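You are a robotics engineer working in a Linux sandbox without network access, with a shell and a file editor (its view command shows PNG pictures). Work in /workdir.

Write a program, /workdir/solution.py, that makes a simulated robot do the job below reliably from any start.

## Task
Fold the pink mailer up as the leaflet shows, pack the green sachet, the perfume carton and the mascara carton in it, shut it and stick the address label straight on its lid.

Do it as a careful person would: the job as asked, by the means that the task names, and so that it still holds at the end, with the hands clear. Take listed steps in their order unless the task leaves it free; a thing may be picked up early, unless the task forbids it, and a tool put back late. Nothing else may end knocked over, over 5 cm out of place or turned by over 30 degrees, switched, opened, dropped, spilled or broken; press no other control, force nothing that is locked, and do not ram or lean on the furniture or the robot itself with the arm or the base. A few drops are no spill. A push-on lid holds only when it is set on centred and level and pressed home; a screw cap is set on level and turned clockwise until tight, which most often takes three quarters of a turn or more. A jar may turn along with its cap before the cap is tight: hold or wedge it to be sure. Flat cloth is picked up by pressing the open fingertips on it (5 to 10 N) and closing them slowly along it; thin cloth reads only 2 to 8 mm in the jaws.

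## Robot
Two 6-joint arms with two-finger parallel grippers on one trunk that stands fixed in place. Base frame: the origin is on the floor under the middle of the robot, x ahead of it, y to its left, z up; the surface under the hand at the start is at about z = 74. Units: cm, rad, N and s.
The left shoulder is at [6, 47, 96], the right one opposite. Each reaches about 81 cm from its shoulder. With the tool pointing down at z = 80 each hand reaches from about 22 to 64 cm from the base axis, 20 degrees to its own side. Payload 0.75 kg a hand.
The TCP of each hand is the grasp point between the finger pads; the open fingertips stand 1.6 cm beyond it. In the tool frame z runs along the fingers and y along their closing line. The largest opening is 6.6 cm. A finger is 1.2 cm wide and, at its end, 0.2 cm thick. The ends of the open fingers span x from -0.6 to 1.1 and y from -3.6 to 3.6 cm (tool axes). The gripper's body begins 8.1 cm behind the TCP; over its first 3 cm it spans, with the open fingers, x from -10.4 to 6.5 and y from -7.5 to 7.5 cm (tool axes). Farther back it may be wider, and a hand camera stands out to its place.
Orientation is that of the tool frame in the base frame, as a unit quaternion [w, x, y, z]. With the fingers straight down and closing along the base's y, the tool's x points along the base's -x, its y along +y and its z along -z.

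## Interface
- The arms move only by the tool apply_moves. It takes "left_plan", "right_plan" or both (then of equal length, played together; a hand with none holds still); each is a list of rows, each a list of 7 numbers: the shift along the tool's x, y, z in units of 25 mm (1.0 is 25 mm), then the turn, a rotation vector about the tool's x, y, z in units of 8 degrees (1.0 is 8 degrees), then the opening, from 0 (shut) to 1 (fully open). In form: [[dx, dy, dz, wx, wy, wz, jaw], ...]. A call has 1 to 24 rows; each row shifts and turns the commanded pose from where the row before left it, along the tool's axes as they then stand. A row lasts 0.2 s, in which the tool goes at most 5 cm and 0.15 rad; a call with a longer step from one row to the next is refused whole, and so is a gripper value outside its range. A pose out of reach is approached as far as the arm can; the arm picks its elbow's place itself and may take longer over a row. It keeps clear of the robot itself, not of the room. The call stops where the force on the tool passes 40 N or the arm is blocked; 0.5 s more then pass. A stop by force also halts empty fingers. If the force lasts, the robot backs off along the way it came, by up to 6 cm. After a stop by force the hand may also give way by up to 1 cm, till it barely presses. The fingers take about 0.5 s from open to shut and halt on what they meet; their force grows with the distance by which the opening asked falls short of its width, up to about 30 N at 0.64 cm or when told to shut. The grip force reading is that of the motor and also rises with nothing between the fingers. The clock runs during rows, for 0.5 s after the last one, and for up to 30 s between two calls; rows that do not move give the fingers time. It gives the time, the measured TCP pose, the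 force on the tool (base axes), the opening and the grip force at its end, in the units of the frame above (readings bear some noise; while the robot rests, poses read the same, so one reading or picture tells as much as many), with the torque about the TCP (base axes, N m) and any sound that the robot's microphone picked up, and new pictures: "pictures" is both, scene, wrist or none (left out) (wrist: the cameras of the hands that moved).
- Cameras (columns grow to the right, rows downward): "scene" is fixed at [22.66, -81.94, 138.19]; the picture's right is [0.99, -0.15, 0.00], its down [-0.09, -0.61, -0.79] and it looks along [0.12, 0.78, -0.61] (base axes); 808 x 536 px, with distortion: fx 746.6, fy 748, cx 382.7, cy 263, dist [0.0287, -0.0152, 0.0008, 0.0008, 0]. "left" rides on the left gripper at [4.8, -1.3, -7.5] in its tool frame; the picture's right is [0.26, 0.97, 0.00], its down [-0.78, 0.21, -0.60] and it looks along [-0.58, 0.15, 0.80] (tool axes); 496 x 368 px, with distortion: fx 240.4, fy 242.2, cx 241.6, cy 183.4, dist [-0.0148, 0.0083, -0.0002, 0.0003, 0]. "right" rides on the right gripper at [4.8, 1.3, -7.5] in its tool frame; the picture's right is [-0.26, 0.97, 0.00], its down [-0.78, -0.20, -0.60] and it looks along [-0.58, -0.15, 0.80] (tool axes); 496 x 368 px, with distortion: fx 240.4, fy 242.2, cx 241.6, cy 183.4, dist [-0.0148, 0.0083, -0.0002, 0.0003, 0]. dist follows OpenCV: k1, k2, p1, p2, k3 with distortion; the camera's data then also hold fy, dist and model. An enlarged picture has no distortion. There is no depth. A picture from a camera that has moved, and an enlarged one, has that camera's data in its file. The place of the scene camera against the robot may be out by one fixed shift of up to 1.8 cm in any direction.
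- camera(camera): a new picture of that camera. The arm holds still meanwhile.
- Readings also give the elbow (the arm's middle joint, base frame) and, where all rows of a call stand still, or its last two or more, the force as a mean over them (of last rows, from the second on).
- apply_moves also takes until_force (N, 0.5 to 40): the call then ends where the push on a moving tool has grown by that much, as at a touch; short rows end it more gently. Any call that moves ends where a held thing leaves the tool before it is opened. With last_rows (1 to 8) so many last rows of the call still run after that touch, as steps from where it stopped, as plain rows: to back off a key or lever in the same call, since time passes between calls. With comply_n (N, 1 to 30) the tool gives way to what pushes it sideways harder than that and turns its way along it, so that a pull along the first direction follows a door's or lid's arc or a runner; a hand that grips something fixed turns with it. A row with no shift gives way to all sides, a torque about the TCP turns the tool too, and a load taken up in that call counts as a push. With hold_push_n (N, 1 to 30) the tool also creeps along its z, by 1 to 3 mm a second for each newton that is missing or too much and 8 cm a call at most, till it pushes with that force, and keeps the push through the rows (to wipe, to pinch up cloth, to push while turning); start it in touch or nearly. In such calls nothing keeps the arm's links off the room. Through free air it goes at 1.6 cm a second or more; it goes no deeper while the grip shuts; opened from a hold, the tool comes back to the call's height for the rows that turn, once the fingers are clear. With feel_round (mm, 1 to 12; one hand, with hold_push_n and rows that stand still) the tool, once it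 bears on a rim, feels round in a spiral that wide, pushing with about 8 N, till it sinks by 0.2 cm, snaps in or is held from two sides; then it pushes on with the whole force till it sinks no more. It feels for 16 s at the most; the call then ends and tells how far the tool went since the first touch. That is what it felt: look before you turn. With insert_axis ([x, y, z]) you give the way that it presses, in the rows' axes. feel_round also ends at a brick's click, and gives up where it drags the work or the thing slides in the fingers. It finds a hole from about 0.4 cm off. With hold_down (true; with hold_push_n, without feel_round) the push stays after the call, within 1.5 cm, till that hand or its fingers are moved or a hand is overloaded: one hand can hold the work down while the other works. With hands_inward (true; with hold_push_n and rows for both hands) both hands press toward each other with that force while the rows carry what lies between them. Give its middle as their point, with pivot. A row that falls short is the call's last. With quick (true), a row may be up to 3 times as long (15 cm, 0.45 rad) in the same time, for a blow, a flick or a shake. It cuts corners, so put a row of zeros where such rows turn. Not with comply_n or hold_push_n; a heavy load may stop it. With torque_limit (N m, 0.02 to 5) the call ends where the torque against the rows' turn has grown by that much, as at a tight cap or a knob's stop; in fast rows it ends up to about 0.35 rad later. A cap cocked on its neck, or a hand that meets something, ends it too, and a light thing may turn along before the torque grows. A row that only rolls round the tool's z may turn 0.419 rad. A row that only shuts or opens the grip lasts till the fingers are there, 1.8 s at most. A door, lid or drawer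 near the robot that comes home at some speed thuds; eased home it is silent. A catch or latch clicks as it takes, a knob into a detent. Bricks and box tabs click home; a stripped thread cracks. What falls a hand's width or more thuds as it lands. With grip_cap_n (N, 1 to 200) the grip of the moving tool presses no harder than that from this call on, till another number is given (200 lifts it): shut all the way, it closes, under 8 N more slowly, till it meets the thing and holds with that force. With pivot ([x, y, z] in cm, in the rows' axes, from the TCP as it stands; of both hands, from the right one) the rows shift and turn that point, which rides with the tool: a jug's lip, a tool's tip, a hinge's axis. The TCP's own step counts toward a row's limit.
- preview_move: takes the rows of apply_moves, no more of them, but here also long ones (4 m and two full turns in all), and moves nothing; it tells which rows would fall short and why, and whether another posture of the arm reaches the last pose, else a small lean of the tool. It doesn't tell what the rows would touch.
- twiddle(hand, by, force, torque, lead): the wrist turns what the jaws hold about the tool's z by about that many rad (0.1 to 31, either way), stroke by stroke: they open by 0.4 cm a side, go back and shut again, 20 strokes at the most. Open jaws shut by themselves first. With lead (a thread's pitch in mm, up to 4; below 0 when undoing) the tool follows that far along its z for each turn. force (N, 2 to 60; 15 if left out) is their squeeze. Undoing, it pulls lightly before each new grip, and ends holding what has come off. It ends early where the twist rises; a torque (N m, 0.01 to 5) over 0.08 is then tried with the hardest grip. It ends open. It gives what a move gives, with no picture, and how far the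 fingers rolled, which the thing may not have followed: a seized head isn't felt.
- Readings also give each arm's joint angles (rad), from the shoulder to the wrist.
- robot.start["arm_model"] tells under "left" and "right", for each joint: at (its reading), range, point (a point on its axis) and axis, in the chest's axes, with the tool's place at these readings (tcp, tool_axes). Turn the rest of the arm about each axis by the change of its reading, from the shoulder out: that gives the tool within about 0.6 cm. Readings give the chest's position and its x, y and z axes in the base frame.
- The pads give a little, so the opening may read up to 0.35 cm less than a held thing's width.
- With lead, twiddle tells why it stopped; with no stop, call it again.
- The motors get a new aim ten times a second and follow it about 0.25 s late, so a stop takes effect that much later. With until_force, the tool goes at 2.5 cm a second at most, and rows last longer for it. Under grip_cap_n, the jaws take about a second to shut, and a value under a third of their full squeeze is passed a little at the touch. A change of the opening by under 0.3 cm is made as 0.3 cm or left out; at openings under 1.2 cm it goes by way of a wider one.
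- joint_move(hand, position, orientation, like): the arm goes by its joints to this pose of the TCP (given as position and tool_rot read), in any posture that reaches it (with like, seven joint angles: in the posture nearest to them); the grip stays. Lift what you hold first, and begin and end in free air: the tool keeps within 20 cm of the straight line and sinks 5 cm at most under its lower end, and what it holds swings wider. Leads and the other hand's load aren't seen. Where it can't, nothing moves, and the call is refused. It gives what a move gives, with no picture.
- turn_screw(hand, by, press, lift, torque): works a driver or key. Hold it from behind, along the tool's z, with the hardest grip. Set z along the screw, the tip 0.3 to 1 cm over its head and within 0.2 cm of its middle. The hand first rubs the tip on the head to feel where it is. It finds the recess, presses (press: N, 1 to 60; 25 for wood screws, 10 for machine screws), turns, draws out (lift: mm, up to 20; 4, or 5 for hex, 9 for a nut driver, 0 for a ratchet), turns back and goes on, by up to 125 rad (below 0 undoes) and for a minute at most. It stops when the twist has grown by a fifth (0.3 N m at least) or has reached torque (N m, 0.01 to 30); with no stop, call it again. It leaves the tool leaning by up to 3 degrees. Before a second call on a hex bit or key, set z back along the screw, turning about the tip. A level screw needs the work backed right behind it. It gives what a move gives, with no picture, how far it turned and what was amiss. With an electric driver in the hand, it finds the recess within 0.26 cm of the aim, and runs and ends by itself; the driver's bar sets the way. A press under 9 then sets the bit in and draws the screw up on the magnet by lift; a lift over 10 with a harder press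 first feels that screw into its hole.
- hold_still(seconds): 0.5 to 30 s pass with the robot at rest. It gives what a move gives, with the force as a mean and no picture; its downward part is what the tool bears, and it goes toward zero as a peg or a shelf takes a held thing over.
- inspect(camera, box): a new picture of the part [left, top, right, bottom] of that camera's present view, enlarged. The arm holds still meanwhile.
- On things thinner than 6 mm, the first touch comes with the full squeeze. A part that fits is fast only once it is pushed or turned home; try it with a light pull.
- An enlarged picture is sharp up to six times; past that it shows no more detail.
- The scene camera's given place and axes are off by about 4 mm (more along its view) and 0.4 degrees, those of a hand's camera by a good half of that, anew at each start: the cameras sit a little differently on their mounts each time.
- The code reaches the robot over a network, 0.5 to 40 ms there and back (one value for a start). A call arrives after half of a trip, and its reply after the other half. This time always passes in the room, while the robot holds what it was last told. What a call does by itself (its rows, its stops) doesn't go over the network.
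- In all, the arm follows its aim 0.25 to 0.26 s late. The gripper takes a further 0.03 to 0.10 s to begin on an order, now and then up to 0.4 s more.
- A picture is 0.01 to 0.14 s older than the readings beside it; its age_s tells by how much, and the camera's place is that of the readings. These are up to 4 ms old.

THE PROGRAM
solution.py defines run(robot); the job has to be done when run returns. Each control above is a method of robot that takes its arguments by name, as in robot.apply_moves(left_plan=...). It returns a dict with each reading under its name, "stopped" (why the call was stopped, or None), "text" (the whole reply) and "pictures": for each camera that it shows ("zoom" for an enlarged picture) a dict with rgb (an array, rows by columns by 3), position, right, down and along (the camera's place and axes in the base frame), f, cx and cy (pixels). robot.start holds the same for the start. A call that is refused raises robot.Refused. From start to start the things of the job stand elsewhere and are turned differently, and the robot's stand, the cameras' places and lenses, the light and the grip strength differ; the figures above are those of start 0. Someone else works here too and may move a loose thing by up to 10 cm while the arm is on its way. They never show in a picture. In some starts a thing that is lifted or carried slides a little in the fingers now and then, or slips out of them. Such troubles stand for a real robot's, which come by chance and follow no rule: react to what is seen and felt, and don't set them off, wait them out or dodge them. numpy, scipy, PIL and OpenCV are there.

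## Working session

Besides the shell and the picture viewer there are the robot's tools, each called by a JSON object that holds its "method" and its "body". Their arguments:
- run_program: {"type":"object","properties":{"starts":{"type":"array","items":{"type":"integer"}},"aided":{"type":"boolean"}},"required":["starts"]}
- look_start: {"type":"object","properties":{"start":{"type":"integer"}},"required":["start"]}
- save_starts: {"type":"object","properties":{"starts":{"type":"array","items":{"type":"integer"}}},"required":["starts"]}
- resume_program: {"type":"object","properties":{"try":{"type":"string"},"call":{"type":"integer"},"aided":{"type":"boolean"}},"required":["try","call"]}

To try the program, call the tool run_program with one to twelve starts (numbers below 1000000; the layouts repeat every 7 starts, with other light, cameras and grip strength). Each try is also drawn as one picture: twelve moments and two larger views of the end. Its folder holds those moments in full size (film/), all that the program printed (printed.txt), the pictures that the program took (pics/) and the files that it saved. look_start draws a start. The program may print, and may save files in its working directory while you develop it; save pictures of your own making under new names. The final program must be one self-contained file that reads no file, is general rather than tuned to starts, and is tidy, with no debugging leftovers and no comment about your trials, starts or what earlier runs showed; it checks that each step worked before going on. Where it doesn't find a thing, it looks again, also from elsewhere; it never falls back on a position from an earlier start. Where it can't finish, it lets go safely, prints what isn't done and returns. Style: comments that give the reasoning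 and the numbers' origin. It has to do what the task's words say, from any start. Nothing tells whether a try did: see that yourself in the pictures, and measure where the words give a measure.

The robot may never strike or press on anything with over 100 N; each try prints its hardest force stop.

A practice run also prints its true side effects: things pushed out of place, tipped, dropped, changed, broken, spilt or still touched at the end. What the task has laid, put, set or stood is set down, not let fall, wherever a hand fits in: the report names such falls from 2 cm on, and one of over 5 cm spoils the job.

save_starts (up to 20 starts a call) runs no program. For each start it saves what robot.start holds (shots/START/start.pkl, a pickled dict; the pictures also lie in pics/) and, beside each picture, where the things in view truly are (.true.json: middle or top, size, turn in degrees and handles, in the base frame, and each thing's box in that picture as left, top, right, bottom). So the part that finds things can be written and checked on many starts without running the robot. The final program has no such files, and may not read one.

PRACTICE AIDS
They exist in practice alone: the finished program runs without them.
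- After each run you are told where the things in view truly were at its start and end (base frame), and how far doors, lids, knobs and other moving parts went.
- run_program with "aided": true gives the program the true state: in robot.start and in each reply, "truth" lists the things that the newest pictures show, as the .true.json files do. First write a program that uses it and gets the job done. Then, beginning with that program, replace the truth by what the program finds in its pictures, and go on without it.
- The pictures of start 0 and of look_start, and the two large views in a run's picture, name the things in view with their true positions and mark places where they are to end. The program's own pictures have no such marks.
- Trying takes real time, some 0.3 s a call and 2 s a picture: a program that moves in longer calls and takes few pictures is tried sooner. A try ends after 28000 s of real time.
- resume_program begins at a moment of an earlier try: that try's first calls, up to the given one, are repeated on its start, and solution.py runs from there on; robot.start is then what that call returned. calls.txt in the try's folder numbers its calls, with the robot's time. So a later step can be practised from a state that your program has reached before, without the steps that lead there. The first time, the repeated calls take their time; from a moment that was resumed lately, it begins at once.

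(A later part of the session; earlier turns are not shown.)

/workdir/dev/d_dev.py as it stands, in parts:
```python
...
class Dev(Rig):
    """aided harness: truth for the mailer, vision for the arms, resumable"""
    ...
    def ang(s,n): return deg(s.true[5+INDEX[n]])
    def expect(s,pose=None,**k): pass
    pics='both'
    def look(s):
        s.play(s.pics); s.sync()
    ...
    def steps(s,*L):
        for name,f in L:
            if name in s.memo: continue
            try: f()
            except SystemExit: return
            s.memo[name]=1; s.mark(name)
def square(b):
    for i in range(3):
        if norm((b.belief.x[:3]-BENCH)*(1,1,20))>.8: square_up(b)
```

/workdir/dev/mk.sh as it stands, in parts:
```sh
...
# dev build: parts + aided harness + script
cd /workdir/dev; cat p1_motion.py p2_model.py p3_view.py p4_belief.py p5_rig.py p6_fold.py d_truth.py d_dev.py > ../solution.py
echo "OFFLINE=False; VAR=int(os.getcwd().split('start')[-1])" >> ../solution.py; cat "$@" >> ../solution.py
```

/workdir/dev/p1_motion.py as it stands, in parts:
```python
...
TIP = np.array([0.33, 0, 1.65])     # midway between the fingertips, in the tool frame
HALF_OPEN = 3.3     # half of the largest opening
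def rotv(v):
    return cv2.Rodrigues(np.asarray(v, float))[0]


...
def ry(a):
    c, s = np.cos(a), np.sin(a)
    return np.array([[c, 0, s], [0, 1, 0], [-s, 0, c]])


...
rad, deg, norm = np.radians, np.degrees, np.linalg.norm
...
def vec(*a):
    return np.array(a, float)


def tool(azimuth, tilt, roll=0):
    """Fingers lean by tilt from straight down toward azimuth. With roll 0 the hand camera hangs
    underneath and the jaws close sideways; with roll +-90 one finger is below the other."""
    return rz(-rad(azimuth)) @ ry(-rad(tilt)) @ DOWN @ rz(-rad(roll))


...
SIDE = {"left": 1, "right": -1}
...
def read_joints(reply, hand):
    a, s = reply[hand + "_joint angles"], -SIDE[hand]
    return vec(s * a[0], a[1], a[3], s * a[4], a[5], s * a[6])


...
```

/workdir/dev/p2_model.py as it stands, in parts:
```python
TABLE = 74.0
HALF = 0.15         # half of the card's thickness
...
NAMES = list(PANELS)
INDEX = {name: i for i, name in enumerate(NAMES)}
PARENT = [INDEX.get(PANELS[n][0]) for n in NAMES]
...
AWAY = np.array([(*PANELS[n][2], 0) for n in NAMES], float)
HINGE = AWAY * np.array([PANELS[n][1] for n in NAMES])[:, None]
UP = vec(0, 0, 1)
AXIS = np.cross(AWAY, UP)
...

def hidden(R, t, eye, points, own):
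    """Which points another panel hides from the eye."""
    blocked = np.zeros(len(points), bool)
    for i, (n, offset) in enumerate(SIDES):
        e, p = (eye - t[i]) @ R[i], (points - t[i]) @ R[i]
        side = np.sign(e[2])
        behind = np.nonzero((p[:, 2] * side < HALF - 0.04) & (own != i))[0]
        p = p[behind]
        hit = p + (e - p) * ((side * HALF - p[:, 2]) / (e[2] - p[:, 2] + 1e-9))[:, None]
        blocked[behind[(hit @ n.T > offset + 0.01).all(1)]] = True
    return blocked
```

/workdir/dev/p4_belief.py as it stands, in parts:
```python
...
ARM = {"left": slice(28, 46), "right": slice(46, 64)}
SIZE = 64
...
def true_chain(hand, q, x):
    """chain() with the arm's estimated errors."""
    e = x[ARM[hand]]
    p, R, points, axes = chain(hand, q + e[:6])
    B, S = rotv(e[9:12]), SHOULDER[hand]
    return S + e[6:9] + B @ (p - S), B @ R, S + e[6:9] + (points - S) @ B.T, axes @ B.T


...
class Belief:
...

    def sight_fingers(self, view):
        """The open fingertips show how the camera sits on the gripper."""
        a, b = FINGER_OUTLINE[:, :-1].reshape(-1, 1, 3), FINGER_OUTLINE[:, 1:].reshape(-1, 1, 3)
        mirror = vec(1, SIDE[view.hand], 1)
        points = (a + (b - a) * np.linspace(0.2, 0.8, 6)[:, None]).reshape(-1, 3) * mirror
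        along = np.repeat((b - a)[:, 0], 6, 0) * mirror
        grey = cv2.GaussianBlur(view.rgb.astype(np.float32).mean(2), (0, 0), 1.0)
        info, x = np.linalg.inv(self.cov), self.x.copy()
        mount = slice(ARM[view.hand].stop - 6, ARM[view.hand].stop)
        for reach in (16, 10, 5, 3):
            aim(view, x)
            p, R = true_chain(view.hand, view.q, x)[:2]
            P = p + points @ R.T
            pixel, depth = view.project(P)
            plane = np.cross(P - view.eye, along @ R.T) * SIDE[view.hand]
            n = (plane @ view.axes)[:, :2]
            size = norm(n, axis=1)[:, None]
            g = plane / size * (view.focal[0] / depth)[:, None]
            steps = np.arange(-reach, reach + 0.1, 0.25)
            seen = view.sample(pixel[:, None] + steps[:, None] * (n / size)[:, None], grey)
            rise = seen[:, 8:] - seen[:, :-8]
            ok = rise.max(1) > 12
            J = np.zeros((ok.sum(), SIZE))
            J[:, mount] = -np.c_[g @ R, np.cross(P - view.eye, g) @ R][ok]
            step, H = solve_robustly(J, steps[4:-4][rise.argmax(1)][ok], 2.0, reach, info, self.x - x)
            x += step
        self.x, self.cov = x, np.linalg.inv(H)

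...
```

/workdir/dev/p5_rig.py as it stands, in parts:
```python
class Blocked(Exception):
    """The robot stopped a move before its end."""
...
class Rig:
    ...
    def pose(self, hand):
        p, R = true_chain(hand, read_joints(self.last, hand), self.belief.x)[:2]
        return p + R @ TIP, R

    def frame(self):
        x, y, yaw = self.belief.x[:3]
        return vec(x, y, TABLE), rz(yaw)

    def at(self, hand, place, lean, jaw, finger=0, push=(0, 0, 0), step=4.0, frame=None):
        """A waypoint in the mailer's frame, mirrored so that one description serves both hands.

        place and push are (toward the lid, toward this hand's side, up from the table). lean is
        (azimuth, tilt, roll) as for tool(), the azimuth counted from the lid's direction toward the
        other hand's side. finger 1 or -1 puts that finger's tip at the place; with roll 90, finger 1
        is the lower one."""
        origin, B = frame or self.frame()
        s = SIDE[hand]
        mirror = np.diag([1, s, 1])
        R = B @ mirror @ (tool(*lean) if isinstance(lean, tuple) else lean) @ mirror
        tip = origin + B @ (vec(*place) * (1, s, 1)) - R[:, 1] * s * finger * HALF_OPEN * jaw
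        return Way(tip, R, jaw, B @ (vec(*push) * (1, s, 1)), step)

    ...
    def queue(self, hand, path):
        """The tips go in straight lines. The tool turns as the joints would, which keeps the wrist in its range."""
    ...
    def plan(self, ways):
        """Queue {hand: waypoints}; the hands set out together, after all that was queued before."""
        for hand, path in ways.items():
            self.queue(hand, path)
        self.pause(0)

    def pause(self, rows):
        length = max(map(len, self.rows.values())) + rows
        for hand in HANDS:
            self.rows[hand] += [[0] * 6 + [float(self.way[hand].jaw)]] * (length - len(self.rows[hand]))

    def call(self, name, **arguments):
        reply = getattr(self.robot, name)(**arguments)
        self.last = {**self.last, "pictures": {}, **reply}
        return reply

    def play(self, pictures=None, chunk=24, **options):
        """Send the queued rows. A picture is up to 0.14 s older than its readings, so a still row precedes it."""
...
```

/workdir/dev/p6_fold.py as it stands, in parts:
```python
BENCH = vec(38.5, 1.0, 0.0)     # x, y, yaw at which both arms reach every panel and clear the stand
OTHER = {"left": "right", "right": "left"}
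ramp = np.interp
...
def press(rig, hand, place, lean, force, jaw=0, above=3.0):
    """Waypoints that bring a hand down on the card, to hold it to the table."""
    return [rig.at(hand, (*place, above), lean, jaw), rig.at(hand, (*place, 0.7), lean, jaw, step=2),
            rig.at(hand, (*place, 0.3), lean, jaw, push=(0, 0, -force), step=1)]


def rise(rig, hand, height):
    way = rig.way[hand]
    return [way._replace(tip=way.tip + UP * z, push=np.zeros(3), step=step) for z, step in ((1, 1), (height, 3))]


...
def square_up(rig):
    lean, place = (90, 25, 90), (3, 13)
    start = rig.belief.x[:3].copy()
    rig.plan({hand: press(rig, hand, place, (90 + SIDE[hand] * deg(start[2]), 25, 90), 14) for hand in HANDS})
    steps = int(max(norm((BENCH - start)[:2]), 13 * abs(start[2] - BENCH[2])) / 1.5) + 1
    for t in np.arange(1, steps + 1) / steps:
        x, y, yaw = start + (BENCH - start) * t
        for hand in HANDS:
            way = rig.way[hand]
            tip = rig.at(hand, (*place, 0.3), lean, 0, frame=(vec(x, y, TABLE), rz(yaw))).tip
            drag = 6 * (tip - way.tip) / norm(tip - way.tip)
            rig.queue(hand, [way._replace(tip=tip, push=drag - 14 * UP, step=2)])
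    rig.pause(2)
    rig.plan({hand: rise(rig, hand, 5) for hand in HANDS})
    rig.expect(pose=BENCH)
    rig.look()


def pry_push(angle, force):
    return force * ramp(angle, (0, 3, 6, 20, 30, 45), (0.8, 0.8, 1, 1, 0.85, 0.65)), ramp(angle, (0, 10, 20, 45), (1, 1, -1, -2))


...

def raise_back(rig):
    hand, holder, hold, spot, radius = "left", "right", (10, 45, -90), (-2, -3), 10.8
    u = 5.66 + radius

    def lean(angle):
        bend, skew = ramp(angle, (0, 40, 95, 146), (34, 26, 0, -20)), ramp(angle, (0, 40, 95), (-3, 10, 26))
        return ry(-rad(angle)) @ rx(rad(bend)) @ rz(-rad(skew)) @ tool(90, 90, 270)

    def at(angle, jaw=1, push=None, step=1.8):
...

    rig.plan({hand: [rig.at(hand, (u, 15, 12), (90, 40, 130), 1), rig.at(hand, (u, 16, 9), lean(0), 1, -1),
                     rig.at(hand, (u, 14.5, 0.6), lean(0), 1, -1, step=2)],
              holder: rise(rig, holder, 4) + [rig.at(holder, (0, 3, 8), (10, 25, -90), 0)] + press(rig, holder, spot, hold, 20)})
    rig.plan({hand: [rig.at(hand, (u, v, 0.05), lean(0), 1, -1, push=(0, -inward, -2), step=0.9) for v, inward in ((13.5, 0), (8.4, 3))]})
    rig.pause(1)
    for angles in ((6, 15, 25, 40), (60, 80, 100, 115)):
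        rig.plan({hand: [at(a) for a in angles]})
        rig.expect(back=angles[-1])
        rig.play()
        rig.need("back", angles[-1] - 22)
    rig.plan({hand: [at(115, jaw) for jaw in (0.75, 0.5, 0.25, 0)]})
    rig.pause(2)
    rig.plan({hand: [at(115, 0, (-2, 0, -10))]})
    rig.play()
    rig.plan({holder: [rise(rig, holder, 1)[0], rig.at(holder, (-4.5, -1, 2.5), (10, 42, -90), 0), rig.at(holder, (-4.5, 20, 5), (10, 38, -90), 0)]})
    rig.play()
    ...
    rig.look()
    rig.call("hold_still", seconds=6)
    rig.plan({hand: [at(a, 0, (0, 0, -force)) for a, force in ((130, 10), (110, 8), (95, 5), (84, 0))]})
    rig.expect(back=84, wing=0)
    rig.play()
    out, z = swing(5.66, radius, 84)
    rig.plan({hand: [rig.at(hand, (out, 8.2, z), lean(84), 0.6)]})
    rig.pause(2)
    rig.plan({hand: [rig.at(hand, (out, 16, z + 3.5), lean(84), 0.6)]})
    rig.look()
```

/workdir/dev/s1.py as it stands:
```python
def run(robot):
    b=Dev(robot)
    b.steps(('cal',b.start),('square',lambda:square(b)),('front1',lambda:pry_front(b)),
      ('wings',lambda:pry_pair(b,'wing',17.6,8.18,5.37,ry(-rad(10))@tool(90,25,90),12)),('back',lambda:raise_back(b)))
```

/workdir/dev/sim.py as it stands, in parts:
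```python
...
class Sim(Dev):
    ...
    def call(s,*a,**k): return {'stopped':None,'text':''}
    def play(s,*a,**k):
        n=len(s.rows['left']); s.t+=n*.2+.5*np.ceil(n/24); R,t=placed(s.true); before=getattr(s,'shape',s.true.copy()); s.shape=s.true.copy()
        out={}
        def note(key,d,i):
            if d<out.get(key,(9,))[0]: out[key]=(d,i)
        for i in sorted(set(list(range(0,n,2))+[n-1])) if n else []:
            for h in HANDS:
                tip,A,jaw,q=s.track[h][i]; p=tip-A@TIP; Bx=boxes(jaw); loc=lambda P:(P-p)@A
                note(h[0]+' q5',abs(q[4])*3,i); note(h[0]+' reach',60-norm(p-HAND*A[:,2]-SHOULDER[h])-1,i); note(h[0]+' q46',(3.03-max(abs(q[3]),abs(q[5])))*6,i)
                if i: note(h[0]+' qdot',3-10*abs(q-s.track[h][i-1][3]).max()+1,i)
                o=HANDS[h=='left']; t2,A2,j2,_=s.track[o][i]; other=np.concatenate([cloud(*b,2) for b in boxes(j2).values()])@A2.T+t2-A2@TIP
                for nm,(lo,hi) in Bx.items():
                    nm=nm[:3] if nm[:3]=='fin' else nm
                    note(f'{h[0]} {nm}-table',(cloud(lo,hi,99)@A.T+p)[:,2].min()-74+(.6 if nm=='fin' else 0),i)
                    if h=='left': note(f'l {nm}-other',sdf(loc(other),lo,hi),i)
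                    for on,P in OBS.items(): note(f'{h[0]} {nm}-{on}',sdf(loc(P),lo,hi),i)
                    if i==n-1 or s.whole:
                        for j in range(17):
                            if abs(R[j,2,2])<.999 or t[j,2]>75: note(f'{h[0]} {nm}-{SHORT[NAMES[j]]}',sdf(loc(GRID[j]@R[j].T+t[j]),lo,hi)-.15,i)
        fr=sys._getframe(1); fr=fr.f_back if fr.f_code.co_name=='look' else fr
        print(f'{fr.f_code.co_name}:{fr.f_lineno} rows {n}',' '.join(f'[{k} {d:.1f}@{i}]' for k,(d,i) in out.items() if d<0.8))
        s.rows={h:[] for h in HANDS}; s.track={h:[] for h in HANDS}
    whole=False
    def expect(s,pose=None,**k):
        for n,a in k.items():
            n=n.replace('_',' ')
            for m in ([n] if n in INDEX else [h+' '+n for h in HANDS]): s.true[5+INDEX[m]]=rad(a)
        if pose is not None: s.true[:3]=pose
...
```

View /workdir/start0/pics/000_scene.png

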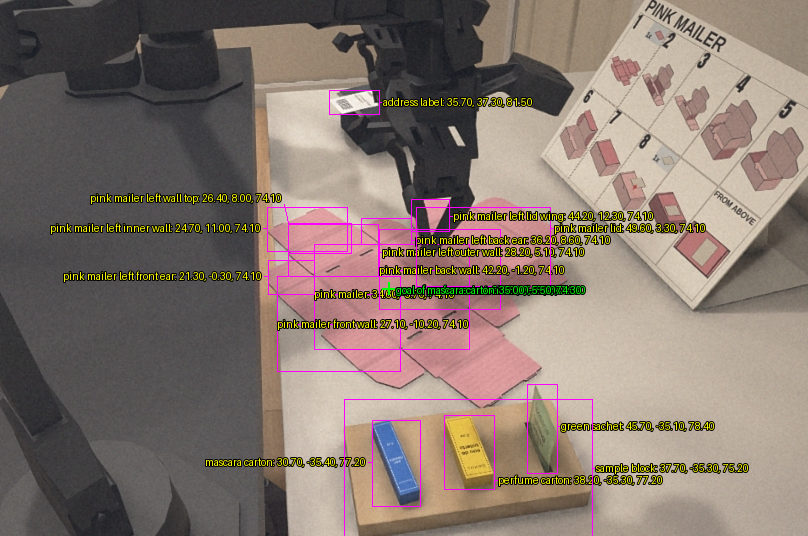

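```bash
cd /workdir/runs; cat 027_start1/printed.txt | tail -20; cat 027_start1/calls.txt | cut -c1-200; echo; cat 027_start2/printed.txt | cut -c1-220; cut -c1-120 027_start2/calls.txt
```

```text
  File "solution.py", line 822, in run
    b.steps(('cal',b.start),('square',lambda:square(b)),('front1',lambda:pry_front(b)),
    ~~~~~~~^^^^^^^^^^^^^^^^^^^^^^^^^^^^^^^^^^^^^^^^^^^^^^^^^^^^^^^^^^^^^^^^^^^^^^^^^^^^
      ('wings',lambda:pry_pair(b,'wing',17.6,8.18,5.37,(90,25,90,10),12)),('back',lambda:raise_back(b)))
      ^^^^^^^^^^^^^^^^^^^^^^^^^^^^^^^^^^^^^^^^^^^^^^^^^^^^^^^^^^^^^^^^^^^^^^^^^^^^^^^^^^^^^^^^^^^^^^^^^^
  File "solution.py", line 813, in steps
    try: f()
         ~^^
  File "solution.py", line 822, in <lambda>
    b.steps(('cal',b.start),('square',lambda:square(b)),('front1',lambda:pry_front(b)),
                                                                         ~~~~~~~~~^^^
  File "solution.py", line 681, in pry_front
    rig.play()
    ~~~~~~~~^^
  File "solution.py", line 787, in play
    super().play(*a,**k)
    ~~~~~~~~~~~~^^^^^^^^
  File "solution.py", line 590, in play
    raise Blocked(reply["stopped"] or "a pose was out of reach")
<run_path>.Blocked: stopped in row 12 (right hand): the force on the tool passed its limit at 40 N (the readings are from after the stop); the commanded pose is now the measured one
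1 2.2 s apply_moves
2 5.6 s apply_moves
3 11.2 s apply_moves
4 13.5 s apply_moves
5 16.6 s apply_moves
6 21.4 s apply_moves
7 24.3 s apply_moves

1 2.8 l 5.2 12.7 15.9 F 7 -6 -1 w6.6; r 2.7 13.3 16.0 F -6 4 -0 w6.6;  | 37.0 -1.5 5.1
2 6.4 l 5.0 11.6 14.2 F 7 -3 -4 w6.6; r 2.9 12.3 14.0 F 5 -3 -3 w6.6;  | 37.0 -1.5 5.1
shift [0.42 0.45 0.01]
== mark cal call 2 t 6.4
3 11.9 l 5.7 14.6 5.3 F 0 2 -5 w0.0; r 2.8 10.9 5.3 F -0 1 -4 w0.0;  | 38.4 0.6 -0.5
4 12.6  | 38.4 0.6 -0.5
== mark square call 4 t 12.6
5 17.3 l -9.3 2.9 4.4 F -3 8 1 w6.6; r 3.5 -3.1 3.8 F -5 7 2 w0.0;  | 38.4 0.6 -0.6
6 21.9 l -7.4 3.1 3.8 F -17 5 1 w6.6; r 3.5 -2.8 0.2 F 6 6 20 w0.0; F=34 | 38.6 0.6 -0.3
7 23.4 l -9.1 3.1 5.1 F 4 -8 -3 w6.6; r 3.0 -3.0 2.7 F 6 -7 -4 w0.0; F=11 | 38.1 0.7 -0.3
== mark front1 call 7 t 23.4
8 26.6 l 17.4 11.5 5.5 F -8 5 1 w6.6; r 17.5 11.7 5.2 F -9 6 2 w6.6; F=11 | 38.1 0.7 -0.2
9 30.6 l 14.9 5.7 5.0 F -1 1 -4 w6.6; r 15.0 5.7 5.2 F -3 2 -2 w6.6; F=11 Lw=4 Rw=4 | 38.2 0.7 0.4
10 31.7 l 17.2 10.5 6.5 F 11 -5 -3 w6.6; r 17.3 10.7 6.2 F 11 -6 -3 w6.6; F=11 Lw=4 Rw=4 | 38.2 0.7 0.4
== mark wings call 10 t 31.7
11 37.2 l 16.2 14.0 11.6 F 1 -1 2 w6.6; r -1.8 -2.8 0.1 F -2 3 18 w0.0; F=11 Lw=4 Rw=4 | 38.2 0.7 0.4
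12 41.0 l 16.7 6.8 2.7 F -9 9 5 w6.6; r -1.8 -2.8 0.1 F -2 1 24 w0.0; F=11 B=5 Lw=18 Rw=4 | 38.2 0.7 -0.0
13 42.1 l 15.1 6.1 5.2 F 11 -3 -8 w6.6; F=11 B=15 Lid=3 Lw=24 Rw=4 | 38.2 0.7 -0.0
14 43.4 l 11.5 6.5 9.0 F 10 -2 -6 w6.6; F=11 B=41 Lid=5 Lw=16 Rw=4 | 38.2 0.7 -0.0
15 45.1 l 3.7 7.3 11.4 F 8 -3 -6 w6.6; F=11 B=82 Lid=5 Lw=9 Rw=4 | 38.2 0.7 -0.0
16 47.0 l -3.7 8.4 8.8 F 6 -2 -4 w6.6; F=11 B=122 Lid=5 Lw=9 Rw=4 | 38.2 0.7 -0.1
17 49.5 r -4.3 20.0 5.2 F 2 -4 -4 w0.0; F=11 B=66 Lw=9 Rw=4 | 30.7 -2.3 24.4
18 51.0 l -6.1 8.8 6.1 F 2 0 3 w6.6; F=11 B=63 Lw=9 Rw=4 | 29.7 -2.9 29.1
19 52.1 l -7.1 8.7 4.9 F 3 -0 7 w6.6; F=11 B=62 Lid=2 Lbe=-10 Lw=10 Rw=4 | 29.2 -3.5 31.1
20 52.8 F=11 B=62 Lid=2 Lbe=-10 Lw=10 Rw=4 | 29.2 -3.5 31.1
22 64.7 l 6.8 8.0 7.9 F 13 -12 9 w6.6; F=11 B=114 Lid=3 Lw=-36 Rw=-4 | 24.3 -1.7 37.0 z75.8 t19
  !! ['stopped in row 3 (left hand): the arm was blocked (hand on something outside); the commanded pose is now the measured one']
23 65.7 l 7.1 7.9 8.8 F 2 9 2 w6.6; F=11 B=112 Lid=6 Lbe=-2 Lw=-33 | 24.7 -1.7 39.0 z76.1 t20
Traceback (most recent call last):
  File "solution.py", line 822, in run
    b.steps(('cal',b.start),('square',lambda:square(b)),('front1',lambda:pry_front(b)),
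    ~~~~~~~^^^^^^^^^^^^^^^^^^^^^^^^^^^^^^^^^^^^^^^^^^^^^^^^^^^^^^^^^^^^^^^^^^^^^^^^^^^^
  File "solution.py", line 813, in steps
    try: f()
         ~^^
  File "solution.py", line 823, in <lambda>
    ('wings',lambda:pry_pair(b,'wing',17.6,8.18,5.37,(90,25,90,10),12)),('back',lambda:raise_back(b)))
                                                                                       ~~~~~~~~~~^^^
  File "solution.py", line 723, in raise_back
    rig.look()
    ~~~~~~~~^^
  File "solution.py", line 807, in look
    s.play(s.pics); s.sync()
    ~~~~~~^^^^^^^^
  File "solution.py", line 787, in play
    super().play(*a,**k)
    ~~~~~~~~~~~~^^^^^^^^
  File "solution.py", line 590, in play
    raise Blocked(reply["stopped"] or "a pose was out of reach")
<run_path>.Blocked: stopped in row 3 (left hand): the arm was blocked (hand on something outside); the commanded pose is now the measured one
1 2.8 s apply_moves
2 6.4 s apply_moves
3 11.9 s apply_moves
4 12.6 s apply_moves
5 17.3 s apply_moves
6 21.9 s apply_moves
7 23.4 s apply_moves
8 26.6 s apply_moves
9 30.6 s apply_moves
10 31.7 s apply_moves
11 37.2 s apply_moves
12 41.0 s apply_moves
13 42.1 s apply_moves
14 43.4 s apply_moves
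15 45.1 s apply_moves
16 47.0 s apply_moves
17 49.5 s apply_moves
18 51.0 s apply_moves
19 52.1 s apply_moves
20 52.8 s apply_moves
21 59.3 s hold_still
22 64.7 s apply_moves
23 65.7 s apply_moves
```

```bash
cd /workdir/dev; sed -i 's/(out, 16, z + 3.5), lean(84), 0.6/(out, 15, z + 5), lean(84), 0.6/' p6_fold.py; python sim.py s1.py 37,-1.5,5
```

```text
start:24 rows 16 
== cal t 4
square_up:44 rows 24 
== square t 9
pry_front:77 rows 20 
pry_front:87 rows 20 
pry_front:90 rows 4 
== front1 t 19
pry_pair:54 rows 12 
pry_pair:63 rows 17 
pry_pair:66 rows 2 
== wings t 27
raise_back:115 rows 47 [l fin-table 0.7@32] [l fin-Lw -0.4@46]
raise_back:115 rows 12 
raise_back:120 rows 8 [l fin-Lw -0.3@7]
raise_back:122 rows 10 [l fin-Lw -0.3@9]
raise_back:126 rows 5 [l fin-Lw -0.1@4]
raise_back:126 rows 2 [l fin-Lw 0.0@1]
raise_back:127 rows 0 
raise_back:131 rows 11 [l fin-Lw -0.3@10]
raise_back:136 rows 6 
== back t 52
```

```bash
cd /workdir/dev
python - <<'EOF'
import re
s=open('p2_model.py').read()
s=s.replace('''def hidden(R, t, eye, points, own):''','''def panel_index(hand, name):
    return INDEX[name if name in INDEX else hand + " " + name]


def locate(folds, panel, u, v, behind=0.0):
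    """Where a point of the blank's left half gets to, and its panel's axes, in the mailer's frame.

    folds gives degrees by panel name. The point lies behind the card's middle plane by that much,
    toward the face that lay on the table."""
    i, p, R = panel_index("left", panel), vec(u, v, -behind), np.eye(3)
    while i:
        turn = rotv(AXIS[i] * rad(folds[NAMES[i].replace("left ", "")]))
        i, p, R = PARENT[i], HINGE[i] + turn @ (p - HINGE[i]), turn @ R
    return p + HALF * UP, R


def hidden(R, t, eye, points, own):''')
open('p2_model.py','w').write(s)
s=open('p4_belief.py').read()
s=s.replace('''    def sight_fingers(self, view):''','''    def measure(self, row, surprise, sigma):
        """Kalman update from one number whose dependence on the estimate is row."""
        gain = self.cov @ row / (row @ self.cov @ row + sigma ** 2)
        self.x, self.cov = self.x + gain * surprise, self.cov - np.outer(gain, row @ self.cov)

    def sight_fingers(self, view):''')
open('p4_belief.py','w').write(s)
s=open('p5_rig.py').read()
s=s.replace('''    def at(self, hand, place, lean''','''    def folds(self, hand):
        """The fold angles in degrees, those of the side panels being the ones on this hand's side."""
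        return {name.replace(hand + " ", ""): deg(self.belief.x[5 + i]) for i, name in enumerate(NAMES) if i}

    def touch(self, hand, height):
        """The shut fingertips bear on something of known height, which corrects the arm's errors."""
        p, R, points, axes = true_chain(hand, read_joints(self.last, hand), self.belief.x)
        tip = p + R @ TIP
        lowest = tip[2] - 0.5 * abs(R[2, 0]) - 0.2 * abs(R[2, 1])
        row = np.zeros(SIZE)
        row[ARM[hand]][:12] = np.r_[np.cross(axes, tip - points)[:, 2], UP, np.cross(np.eye(3), tip - points[0])[:, 2]]
        self.belief.measure(row, TABLE + height - lowest, 0.2)

    def at(self, hand, place, lean''')
open('p5_rig.py','w').write(s)
s=open('p6_fold.py').read()
head=s[:s.index('def pry_push')]
back=s[s.index('def raise_back'):]
new='''
def hold(rig, hand, place, lean, force=15):
    """Press the card to the table with the shut fingertips, once the hand hovers over the place."""
    rig.plan({hand: press(rig, hand, place, lean, 10)[1:]})
    rig.pause(1)
    rig.play()
    rig.touch(hand, 2 * HALF)
    brace(rig, hand, np.zeros(3), force)


def brace(rig, hand, against, force=15):
    """The holder pushes back by most of what the other hand pushes; the table's friction takes the rest."""
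    rig.queue(hand, [rig.way[hand]._replace(push=-0.75 * against * vec(1, 1, 0) - force * UP)])


def blend(start, goal, t):
    return {**start, **{name: start[name] + (angle - start[name]) * t for name, angle in goal.items()}}


def slope(R, away):
    """The angle by which a panel with these axes has risen from the table, 0 to 360 degrees."""
    return (deg(np.arctan2(R[2] @ away, away @ R @ away)) + 45) % 360 - 45


Edge = namedtuple("Edge", "panel u v lean finger")
FRONT_EDGE = Edge("front", -11.9, 3, tool(0, 5, -90), -1)
WING_EDGE = Edge("wing", 17.6, 13.55, ry(-rad(10)) @ tool(90, 25, 90), 1)
SIDE_EDGE = Edge("inner", 0, 22.33, tool(90, 20, 270), -1)


def over_edge(rig, hand, edge, clear=1.0, above=4.0):
    p = locate(rig.folds(hand), *edge[:3])[0]
    return rig.at(hand, p + clear * AWAY[panel_index("left", edge.panel)] + above * UP, edge.lean, 1, edge.finger)


def pry(rig, hand, edge, goal):
    """One open finger's pad pushes level against a panel's edge and carries it up by friction."""
    folds, away = rig.folds(hand), AWAY[panel_index("left", edge.panel)]
    start, R = locate(folds, *edge[:3])
    first, last = slope(R, away), slope(locate(blend(folds, goal, 1), *edge[:3])[1], away)
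    bite, force = np.clip(start[2] - HALF, 0, 1.7), ramp(first, (2, 5), (13, 11))
    pad = edge.lean[:, 2] @ away / edge.lean[2, 2]

    def at(angle, clear, push, step):
        p = locate(blend(folds, goal, (angle - first) / (last - first)), *edge[:3])[0]
        depth = ramp(angle, (35, 70), (bite, 1.7))
        p += away * (clear - depth * min(pad, np.tan(rad(90 - max(angle, 1))))) - UP * (depth + HALF)
        return rig.at(hand, (*p[:2], max(p[2], 0.05)), edge.lean, 1, edge.finger, push, step)

    down = -3 * UP * (bite < 1.5)
    rig.plan({hand: [over_edge(rig, hand, edge, 0.9, 0.4 - bite)._replace(step=2), at(first, 0.6, down, 1)]})
    angle = first
    while True:
        inward = force * ramp(angle, (0, 3, 6, 20, 30, 45, 90), (0.85, 0.85, 1, 1, 0.85, 0.65, 0.4)) * ramp(angle - first, (0, 30), (ramp(first, (5, 30), (1, 0.2)), 1))
        rig.queue(hand, [at(angle, 0, -inward * away + (down if angle == first else UP * ramp(angle, (10, 20), (1, -1))), 0.4 if angle < 30 else 0.9)])
        brace(rig, OTHER[hand], rig.way[hand].push)
        rig.pause(int(angle == first))
        if angle == last:
            break
        angle = min(last, angle + np.clip(0.35 * angle, 2.5, 12))
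    rig.expect(hand, **goal)
    rig.play()


def sprung(folds):
    """Where creases come to rest after being folded this far."""
    return {name: max(0, 0.55 * (angle - 11)) for name, angle in folds.items()}


def let_go(rig, hand, edge, goal):
    """Ease the panel back to where it will rest, and lift the finger clear."""
    brace(rig, OTHER[hand], np.zeros(3))
    rig.expect(hand, **sprung(goal))
    away = AWAY[panel_index("left", edge.panel)]
    p = locate({**rig.folds(hand), **sprung(goal)}, *edge[:3])[0] + away
    rig.plan({hand: [rig.at(hand, p + z * UP, edge.lean, 1, edge.finger, step=1.5) for z in (0, 3)]})


def lift_edge(rig, hand, edge, goal, spot, lean, enough):
    """Pry until the edge rests at least this high. A finger that slips off leaves a slight set, which
    gives the next try a deeper bite."""
    holder = OTHER[hand]
    for _ in range(4):
        rig.plan({hand: [over_edge(rig, hand, edge)], holder: [rig.at(holder, (*spot, 3), lean, 0)]})
        rig.look()
        if locate(rig.folds(hand), *edge[:3])[0][2] - HALF >= enough:
            return
        hold(rig, holder, spot, lean)
        pry(rig, hand, edge, goal)
        let_go(rig, hand, edge, goal)
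        rig.plan({holder: rise(rig, holder, 2)})
        rig.look()
    raise Blocked(f"the {edge.panel} panel would not lift")


def crease_front(rig):
    lean = (90, 42, 90)
    rig.plan({"left": [rig.at("left", (-6, 6, 10), FRONT_EDGE.lean, 1)], "right": [rig.at("right", (3.5, 9, 6), lean, 0)]})
    lift_edge(rig, "left", FRONT_EDGE, {"front": 33}, (3.5, -3), lean, 0.3)


def crease_wing(rig):
    lean = (90, 35, 90)
    rig.plan({"left": rise(rig, "left", 4) + [rig.at("left", (4, 14, 10), (70, 20, 40), 1)], "right": [rig.at("right", (8, 5, 6), lean, 0)]})
    lift_edge(rig, "left", WING_EDGE, {"wing": 45}, (17.6, 2), lean, 0.3)


'''
back=back.replace('rig.expect(back','rig.expect(hand, back')
tail='''

def raise_front(rig):
    hand, holder, lean = "left", "right", (85, 43, 270)
    rig.plan({hand: [rig.at(hand, (-2, 22, 16), (60, 25, 90), 1), rig.at(hand, (-7, 12, 12), FRONT_EDGE.lean, 1)],
              holder: [rig.at(holder, (-4, 16, 12), (60, 15, 90), 0), rig.at(holder, (-3, 14, 9), lean, 0)]})
    lift_edge(rig, hand, FRONT_EDGE, {"front": 85}, (-2, 4), lean, 3)
    spot = (2.3, 7.6)
    rig.plan({holder: [rig.at(holder, (-1, 7.6, 3), lean, 0), rig.at(holder, (*spot, 1.5), lean, 0)]})
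    hold(rig, holder, spot, lean)
    pry(rig, hand, FRONT_EDGE, {"front": 85})

    def go(angle, force):
        p, R = locate({"front": angle}, "front", -10.2, FRONT_EDGE.v, HALF)
        rig.queue(hand, [rig.at(hand, p, (0, ramp(angle, (90, 130), (5, 15)), -90), ramp(angle, (100, 140), (1, 0.3)), -1, force * R[:, 2], 1.2)])
        brace(rig, holder, rig.way[hand].push)
        rig.pause(0)

    for angle in (100, 115, 130, 140, 148):
        go(angle, 7)
    rig.expect(hand, front=146)
    rig.play()
    rig.call("hold_still", seconds=6)
    for angle, force in ((130, 4), (110, 2), (90, 0), (70, 0)):
        go(angle, force)
    rig.expect(hand, front=82)
    rig.plan({hand: rise(rig, hand, 5), holder: [rig.at(holder, (0, 8, 3), lean, 0)]})
    rig.look()


FLOOR_SPOT, FLOOR_LEAN = (-1, 3), (88, 20, 270)


def fold_ear(rig, hand, ear):
    end = 1 if ear == "back ear" else -1
    folds = rig.folds(hand)

    def at(angle, radius=3.9, clear=0.0, force=0.0, step=1.5):
        p, R = locate({**folds, ear: angle}, ear, end * 8.5, 8.98 + radius, 0.3 + clear)
        lean = (90 + end * ramp(angle, (0, 150), (8, -8)), 55, 0)
        return rig.at(hand, p, lean, 1, end, force * R[:, 2], step)

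    start = folds[ear]
    rig.plan({hand: [at(start, 8, 1.2, step=4), at(start, clear=1.2)]})
    rig.plan({hand: [at(a, force=2.5) for a in np.linspace(start, 156, 9)]})
    rig.expect(hand, **{ear: 156})
    rig.play()
    rig.call("hold_still", seconds=4)
    rig.plan({hand: [at(a) for a in (130, 100)] + [rig.at(hand, (0, 18, 4), (90, 55, 0), 1, step=3)]})
    rig.expect(hand, **{ear: 85})
    rig.play()


def fold_ears(rig, hand):
    holder = OTHER[hand]
    rig.plan({hand: rise(rig, hand, 9) + [rig.at(hand, (-4, 17, 13), (90, 20, 0), 1), rig.at(hand, (0, 20, 6), (90, 55, 0), 1)],
              holder: rise(rig, holder, 7) + [rig.at(holder, (-3, 12, 11), FLOOR_LEAN, 0)]})
    rig.plan({holder: [rig.at(holder, (*FLOOR_SPOT, z), FLOOR_LEAN, 0) for z in (9, 3)]})
    rig.look()
    hold(rig, holder, FLOOR_SPOT, FLOOR_LEAN)
    for ear in ("back ear", "front ear"):
        fold_ear(rig, hand, ear)
    rig.plan({holder: rise(rig, holder, 3)})
    rig.look()


def roll_side(rig, hand):
    holder = OTHER[hand]
    rig.plan({hand: rise(rig, hand, 8) + [rig.at(hand, (-2, 20, 12), SIDE_EDGE.lean, 1)],
              holder: rise(rig, holder, 7) + [rig.at(holder, (-3, 12, 11), FLOOR_LEAN, 0)]})
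    rig.plan({holder: [rig.at(holder, (*FLOOR_SPOT, 9), FLOOR_LEAN, 0)]})
    lift_edge(rig, hand, SIDE_EDGE, {"outer": 20, "top": 45, "inner": 45}, FLOOR_SPOT, FLOOR_LEAN, 4)
    hold(rig, holder, FLOOR_SPOT, FLOOR_LEAN)
    folds = rig.folds(hand)

    def at(shape, clear=0.0, force=0.0, step=1.2):
        p, R = locate(shape, "inner", 0, 20.6, HALF + clear)
        over = shape["top"] + shape["inner"]
        tilt = ramp(over, (90, 125, 150, 175), (25, 15, 5, 0))
        jaw = np.clip((9.7 - p[1]) / np.cos(rad(tilt)) / (2 * HALF_OPEN), 0, 1) if over > 100 else 1
        return rig.at(hand, p, (90, tilt, 270), jaw, 1, force * R[:, 2], step)

    def shape(outer, over):
        return {"outer": outer, "top": over / 2, "inner": over / 2}

    outside = at(folds, 0.8, step=2)
    sideways = rig.frame()[1][:, 1] * SIDE[hand]
    rig.plan({hand: [outside._replace(tip=outside.tip + 3 * sideways + z * UP) for z in (5, 1)] + [outside]})
    middle = shape(max(folds["outer"], 25), max(folds["top"] + folds["inner"], 90))
    path = [(blend(folds, middle, t), 6 * t) for t in (0, 0.33, 0.66, 1)] + [(shape(a, 90), 6) for a in (40, 55, 70, 82, 92)]
    for form, force in path + [(shape(92, 105), 6), (shape(92, 120), 6)]:
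        rig.queue(hand, [at(form, force=force)])
        brace(rig, holder, rig.way[hand].push)
        rig.pause(0)
        if form["outer"] in (40, 70, 92): rig.expect(hand, **{k: form[k] for k in ("outer", "top", "inner")}); rig.play()
    rig.plan({holder: rise(rig, holder, 8) + [rig.at(holder, (-3, 14, 11), FLOOR_LEAN, 0)]})
    rig.play("both")
    for over in (135, 150, 165, 178):
        rig.plan({hand: [at(shape(90, over), force=2, step=0.8)]})
        rig.expect(hand, **shape(90, over)); rig.play()
    rig.plan({hand: [rig.at(hand, (0, 8.97, 2), (90, 0, 270), 0)]})
    rig.pause(3)
    rig.play("both")
    rig.plan({hand: [rig.at(hand, (0, 8.97, 2), (90, 0, 270), 0.6)]})
    rig.pause(2)
    rig.plan({hand: rise(rig, hand, 8)})
    rig.look()
'''
open('p6_fold.py','w').write(head.replace('rig.expect(pose=BENCH)','rig.expect_pose(BENCH)')+new.lstrip('\n')+back+tail)
s=open('d_dev.py').read()
s=s.replace("    def expect(s,pose=None,**k): pass","""    def expect(s,hand,**k): pass
    def expect_pose(s,p): pass
    def touch(s,h,z):
        x=s.belief.x.copy(); z0=s.pose(h)[0][2]; super().touch(h,z); s.shift=s.shift+(s.belief.x-x)[:3]; print('  touch',h,'%.2f -> %.2f'%(z0-74,s.pose(h)[0][2]-74))""")
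s=s.replace("            except SystemExit: return","            except SystemExit: return\n            except Blocked as e: print('BLOCKED',e); s.play('both'); return")
open('d_dev.py','w').write(s)
s=open('sim.py').read()
s=s[:s.index("    def expect(s")]+'''    def touch(s,*a): pass
    def expect_pose(s,p): s.true[:3]=p
    def expect(s,hand,**k):
        for n,a in k.items(): s.true[5+panel_index(hand,n.replace('_',' '))]=rad(a)
'''+s[s.index("Dev=Sim"):]
s=s.replace("        print(f'{fr.f_code.co_name}","        if any(d<0.8 for d,i in out.values()): print(f'{fr.f_code.co_name}")
open('sim.py','w').write(s)
EOF
cat > s1.py <<'EOF'
def run(robot):
    b=Dev(robot)
    b.steps(('cal',b.start),('square',lambda:square(b)),('front1',lambda:crease_front(b)),
      ('wing',lambda:crease_wing(b)),('back',lambda:raise_back(b)),('front',lambda:raise_front(b)),
      ('earsL',lambda:fold_ears(b,'left')),('earsR',lambda:fold_ears(b,'right')),
      ('sideL',lambda:roll_side(b,'left')),('sideR',lambda:roll_side(b,'right')))
EOF
sed -i 's/^    whole=False/    whole=True/' sim.py; time python sim.py s1.py 37,-1.5,5
```

```text
== cal t 4
== square t 9
== front1 t 21
BLOCKED the right hand cannot reach [56.1 -1.  77. ]Traceback (most recent call last):
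  File "d_dev", line 69, in steps
  File "script", line 4, in <lambda>
    def boxes(jaw):
    
  File "p6_fold", line 150, in crease_wing
  File "p6_fold", line 129, in lift_edge
  File "p5_rig", line 106, in plan
  File "p5_rig", line 91, in queue
  File "p5_rig", line 68, in motor_angles
Blocked: the right hand cannot reach [56.1 -1.  77. ]

During handling of the above exception, another exception occurred:

Traceback (most recent call last):
  File "/workdir/dev/sim.py", line 60, in <module>
    exec(compile(open(sys.argv[1]).read(),'script','exec')); run(Fake())
                                                             ~~~^^^^^^^^
  File "script", line 3, in run
    for f in ('p1_motion','p2_model','p3_view','p4_belief','p5_rig','p6_fold','d_truth','d_dev'): exec(compile(open(f'/workdir/dev/{f}.py').read(),f,'exec'))
        ^^^^^^^^^^^^^^^^^^^^^^^^^^^^^^^^^^^^^^^^^^^^^^^^^^^^^^^^^^^^^^^^^^^^^^^^^^^^^^^^^^^^^^^^^^^^^^^^^^^^^^^^^^^^^^^^^^^^^^^^^^^^^^^^^^^^^^^^^^^^^^^^^^^^^
  File "d_dev", line 71, in steps
  File "/workdir/dev/sim.py", line 42, in play
    o=HANDS[h=='left']; t2,A2,j2,_=s.track[o][i]; other=np.concatenate([cloud(*b,2) for b in boxes(j2).values()])@A2.T+t2-A2@TIP
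                                   ~~~~~~~~~~^^^
IndexError: list index out of range

real	0m1.442s
user	0m1.130s
sys	0m0.157s
```

```bash
cd /workdir/dev; python - <<'EOF'
s=open('p6_fold.py').read()
s=s.replace("lean = (90, 35, 90)\n    rig.plan({\"left\": rise","lean = (80, 40, 90)\n    rig.plan({\"left\": rise").replace("(17.6, 2), lean","(17, 3), lean")
open('p6_fold.py','w').write(s)
s=open('sim.py').read()
s=s.replace("    def play(s,*a,**k):\n","    def play(s,*a,**k):\n        s.pause(0)\n")
open('sim.py','w').write(s)
EOF
time python sim.py s1.py 37,-1.5,5 2>&1 | cut -c1-420
```

```text
== cal t 4
== square t 9
== front1 t 21
== wing t 33
raise_back:175 rows 47 [l rail-Lw -1.1@38] [l cube-Lw 0.7@42] [l fin-table 0.7@32] [l fin-Lid -0.7@38] [l fin-Flap 0.4@38] [l fin-Lw -1.2@34] [r rail-Lid 0.4@0] [r rail-Flap -0.0@0] [r rail-Rw -1.5@0] [r fin-Lid -1.2@0] [r fin-Flap -0.4@0] [r fin-Rw -1.2@0]
raise_back:175 rows 12 [l fin-Lid 0.7@6] [l fin-Lw -0.8@6]
raise_back:180 rows 8 [l fin-Lw -0.7@2]
raise_back:182 rows 10 [l fin-Lw -0.3@0]
raise_back:186 rows 5 [l fin-Lw -0.1@4]
raise_back:186 rows 2 [l fin-Lw -0.0@1]
raise_back:191 rows 11 [l fin-Lw -0.3@10]
== back t 57
pry:107 rows 24 [l brkt-other -0.3@14] [l fin-F -0.3@2] [r rail-Rfe -1.0@2] [r fin-F 0.7@0] [r fin-Rfe 0.6@0]
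hold:51 rows 6 [r cube-Rw 0.1@2]
pry:107 rows 14 [l fin-F 0.1@13] [r cube-Rw 0.4@0]
raise_front:218 rows 5 [r cube-Rw 0.4@0] [r fin-Rfe 0.3@0]
raise_front:224 rows 9 [l fin-F 0.3@4] [r cube-Rw -0.1@6]
== front t 86
fold_ears:255 rows 56 [r q46 0.5@2] [l cube-feeder -0.8@16]
hold:51 rows 5 [l cube-feeder -0.8@0]
fold_ear:243 rows 14 [l cube-feeder 0.6@0] [l fin-Lw 0.2@13] [l fin-Lfe -0.4@12] [l rail-Lw -0.7@13] [l fin-B 0.4@13] [l fin-Lid 0.4@13] [l fin-Lbe 0.0@13] [l fin-F 0.3@12]
fold_ear:247 rows 8 [l rail-Lw -0.2@0] [l fin-Lbe -0.7@0] [l fin-Lfe -0.4@2] [l fin-F 0.3@2]
fold_ear:243 rows 14 [l fin-Lw -0.2@10] [l fin-Lbe -0.7@12] [l fin-F 0.5@13] [l fin-Lfe 0.0@13] [l rail-Lw -1.5@12] [l fin-B 0.2@12] [l fin-Lid 0.3@12]
fold_ear:247 rows 8 [l rail-Lw -1.5@0] [l fin-B 0.2@2] [l fin-Lid 0.5@0] [l fin-Lfe -0.6@0] [l fin-Lbe -0.6@2] [l fin-Lw -0.5@2]
== earsL t 112
fold_ear:243 rows 14 [r cube-cartons 0.3@0] [r motor-sachet 0.5@0] [r fin-Rfe -0.4@12] [r fin-Rw 0.2@13] [r rail-Rw -0.7@13] [r fin-B 0.4@13] [r fin-Lid 0.4@13] [r fin-Rbe 0.0@13] [r fin-F 0.3@12]
fold_ear:247 rows 8 [r rail-Rw -0.2@0] [r fin-F 0.3@2] [r fin-Rfe -0.4@2] [r fin-Rbe -0.7@0] [r cube-cartons 0.4@7]
fold_ear:243 rows 14 [r cube-cartons -0.2@0] [r fin-Rw -0.2@10] [r fin-F 0.5@13] [r fin-Rfe 0.0@13] [r fin-Rbe -0.7@12] [r rail-Rw -1.5@12] [r fin-B 0.2@12] [r fin-Lid 0.3@12]
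fold_ear:247 rows 8 [r rail-Rw -1.5@0] [r fin-Rfe -0.6@0] [r fin-Rbe -0.6@2] [r fin-B 0.2@2] [r fin-Lid 0.5@0] [r fin-Rw -0.5@2] [r cube-cartons 0.4@7]
fold_ears:260 rows 3 [r cube-cartons 0.4@0]
== earsR t 132
lift_edge:130 rows 21 [l q46 0.0@20]
hold:51 rows 5 [l q46 0.0@0]
pry:107 rows 32 [l q46 0.0@0] [l rail-feeder 0.7@2] [l fin-Li 0.5@4]
lift_edge:137 rows 11 [l q46 0.6@6]
roll_side:291 rows 105 [l q46 0.0@102] [l rail-feeder -0.3@50] [l fin-feeder -0.8@48]
roll_side:291 rows 4 [l q46 0.4@0]
roll_side:296 rows 1 [l fin-Lfe 0.7@0] [l fin-Lbe 0.7@0]
roll_side:296 rows 1 [l cube-Lw 0.8@0] [l fin-Lo 0.6@0] [l fin-Lt 0.8@0] [l fin-Lfe 0.5@0] [l fin-Lbe 0.5@0]
roll_side:296 rows 1 [l cube-Lid 0.8@0] [l cube-Lw 0.8@0] [l fin-Lo 0.5@0] [l fin-Lt 0.6@0] [l fin-Li 0.6@0] [l fin-Lfe 0.4@0] [l fin-Lbe 0.4@0]
roll_side:296 rows 1 [l cube-Lid 0.7@0] [l cube-Lw 0.8@0] [l fin-Lo 0.4@0] [l fin-Lt 0.3@0] [l fin-Li 0.3@0] [l fin-Lfe 0.3@0] [l fin-Lbe 0.3@0]
roll_side:299 rows 4 [l cube-Lid 0.7@0] [l cube-Lw 0.7@0] [l fin-Lo -0.3@0] [l fin-Lt -0.2@0] [l fin-Li -0.4@0] [l fin-Lfe -0.4@2] [l fin-Lbe -0.3@2]
roll_side:303 rows 7 [l cube-Lid 0.7@0] [l cube-Lw 0.7@0]
== sideL t 186
lift_edge:130 rows 12 [r q46 0.4@11]
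hold:51 rows 5 [l fin-Lt 0.4@4] [l fin-Li 0.4@4] [r q46 0.4@0]
pry:107 rows 32 [l fin-Lt 0.4@0] [l fin-Li 0.4@0] [r q46 0.0@6] [r fin-Ri 0.5@4]
lift_edge:137 rows 11 [l fin-Lt 0.4@0] [l fin-Li 0.4@0]
hold:51 rows 5 [l fin-Lt 0.4@4] [l fin-Li 0.4@4]
roll_side:291 rows 105 [l fin-Lt 0.4@0] [l fin-Li 0.4@0] [r q46 0.0@54] [r fin-block -0.3@50] [r fin-cartons -0.2@50]
roll_side:291 rows 4 [l fin-Lt 0.4@0] [l fin-Li 0.4@0] [r q46 0.8@0]
roll_side:291 rows 4 [l fin-Lt 0.4@0] [l fin-Li 0.4@0]
roll_side:291 rows 1 [l fin-Lt 0.4@0] [l fin-Li 0.4@0]
roll_side:291 rows 1 [l fin-Lt 0.4@0] [l fin-Li 0.4@0]
roll_side:293 rows 8 [l fin-Lt 0.6@0] [l fin-Li 0.6@0]
roll_side:296 rows 1 [r fin-Rfe 0.7@0] [r fin-Rbe 0.7@0]
roll_side:296 rows 1 [r cube-Rw 0.8@0] [r fin-Ro 0.6@0] [r fin-Rt 0.8@0] [r fin-Rfe 0.5@0] [r fin-Rbe 0.5@0]
roll_side:296 rows 1 [r cube-Lid 0.8@0] [r cube-Rw 0.8@0] [r fin-Ro 0.5@0] [r fin-Rt 0.6@0] [r fin-Ri 0.6@0] [r fin-Rfe 0.4@0] [r fin-Rbe 0.4@0]
roll_side:296 rows 1 [r cube-Lid 0.7@0] [r cube-Rw 0.8@0] [r fin-Ro 0.4@0] [r fin-Rt 0.3@0] [r fin-Ri 0.3@0] [r fin-Rfe 0.3@0] [r fin-Rbe 0.3@0]
roll_side:299 rows 4 [r cube-Lid 0.7@0] [r cube-Rw 0.7@0] [r fin-Ro -0.3@0] [r fin-Rt -0.2@2] [r fin-Ri -0.4@0] [r fin-Rfe -0.4@2] [r fin-Rbe -0.3@0]
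roll_side:303 rows 7 [r cube-Lid 0.7@0] [r cube-Rw 0.7@0]
== sideR t 238
real	0m11.267s
user	0m11.312s
sys	0m0.047s
```

```bash
cd /workdir; python - <<'EOF'
import json,glob
for s in range(7):
    seen={}
    for f in glob.glob(f'shots/{s}/pics/*.true.json')+glob.glob(f'shots/{s+7}/pics/*.true.json'):
        d=json.load(open(f))
        for t in (d if isinstance(d,list) else d.get('things',d)):
            if not t['name'].startswith('pink mailer'): seen[t['name']]=t
    print(s,*[f"| {n[:9]} {t.get('centre',t.get('top'))} y{t.get('yaw')}" for n,t in seen.items()])
print({n:t for n,t in seen.items()})
EOF
```

```text
0 | green sac [45.7, -35.1, 78.4] y-89.0 | perfume c [38.2, -35.3, 77.2] y-86.0 | mascara c [30.7, -35.4, 77.2] y-80.0 | address l [35.7, 37.3, 81.5] y-73.0 | sample bl [37.7, -35.3, 75.2] y-89.0
1 | green sac [48.2, -32.6, 78.4] y-91.0 | perfume c [40.7, -32.4, 77.2] y-89.0 | mascara c [33.2, -32.2, 77.2] y-83.0 | address l [39.2, 38.8, 81.5] y-110.0 | sample bl [40.2, -32.4, 75.2] y-91.0
2 | green sac [46.6, -34.2, 78.4] y-90.0 | perfume c [39.1, -34.2, 77.2] y-87.0 | mascara c [31.6, -34.2, 77.2] y-81.0 | address l [38.8, 37.5, 81.5] y-105.0
3 | green sac [50.6, -35.1, 78.4] y-103.0 | perfume c [43.3, -33.5, 77.2] y-100.0 | mascara c [36.0, -31.8, 77.2] y-94.0 | address l [39.7, 38.1, 81.5] y-116.0 | sample bl [42.8, -33.3, 75.2] y-103.0
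4 | green sac [48.5, -32.4, 78.4] y-75.0 | perfume c [41.2, -34.3, 77.2] y-73.0 | mascara c [34.0, -36.2, 77.2] y-67.0 | address l [34.3, 39.5, 81.5] y-99.0 | sample bl [40.7, -34.4, 75.2] y-75.0
5 | green sac [45.9, -33.4, 78.4] y-95.0 | perfume c [38.5, -32.7, 77.2] y-92.0 | mascara c [31.0, -32.0, 77.2] y-86.0 | address l [43.8, 37.4, 81.5] y-104.0 | sample bl [38.0, -32.7, 75.2] y-95.0
6 | green sac [46.9, -32.9, 78.4] y-79.0 | perfume c [39.6, -34.4, 77.2] y-76.0 | mascara c [32.2, -35.8, 77.2] y-70.0 | address l [35.5, 40.6, 81.5] y-120.0 | sample bl [39.1, -34.5, 75.2] y-79.0
{'green sachet': {'name': 'green sachet', 'centre': [46.9, -32.9, 78.4], 'size': [6.0, 0.6, 8.0], 'yaw': -79.0, 'tilt': 0, 'foot_top_z': [74.4, 82.4]}, 'perfume carton': {'name': 'perfume carton', 'centre': [39.6, -34.4, 77.2], 'size': [7.5, 2.8, 1.7], 'yaw': -76.0, 'tilt': 0, 'foot_top_z': [76.4, 78.1]}, 'mascara carton': {'name': 'mascara carton', 'centre': [32.2, -35.8, 77.2], 'size': [9.0, 2.0, 1.7], 'yaw': -70.0, 'tilt': 0, 'foot_top_z': [76.4, 78.1]}, 'address label': {'name': 'address label', 'centre': [35.5, 40.6, 81.5], 'size': [6.0, 8.5, 0.0], 'yaw': -120.0, 'tilt': 0, 'foot_top_z': [81.4, 81.6], 'box': [427, 142, 499, 202]}, 'sample block': {'name': 'sample block', 'centre': [39.1, -34.5, 75.2], 'size': [12.0, 23.0, 2.4], 'yaw': -79.0, 'tilt': 0, 'foot_top_z': [74.0, 76.4], 'box': [-16, 43, 29, 132]}}
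```

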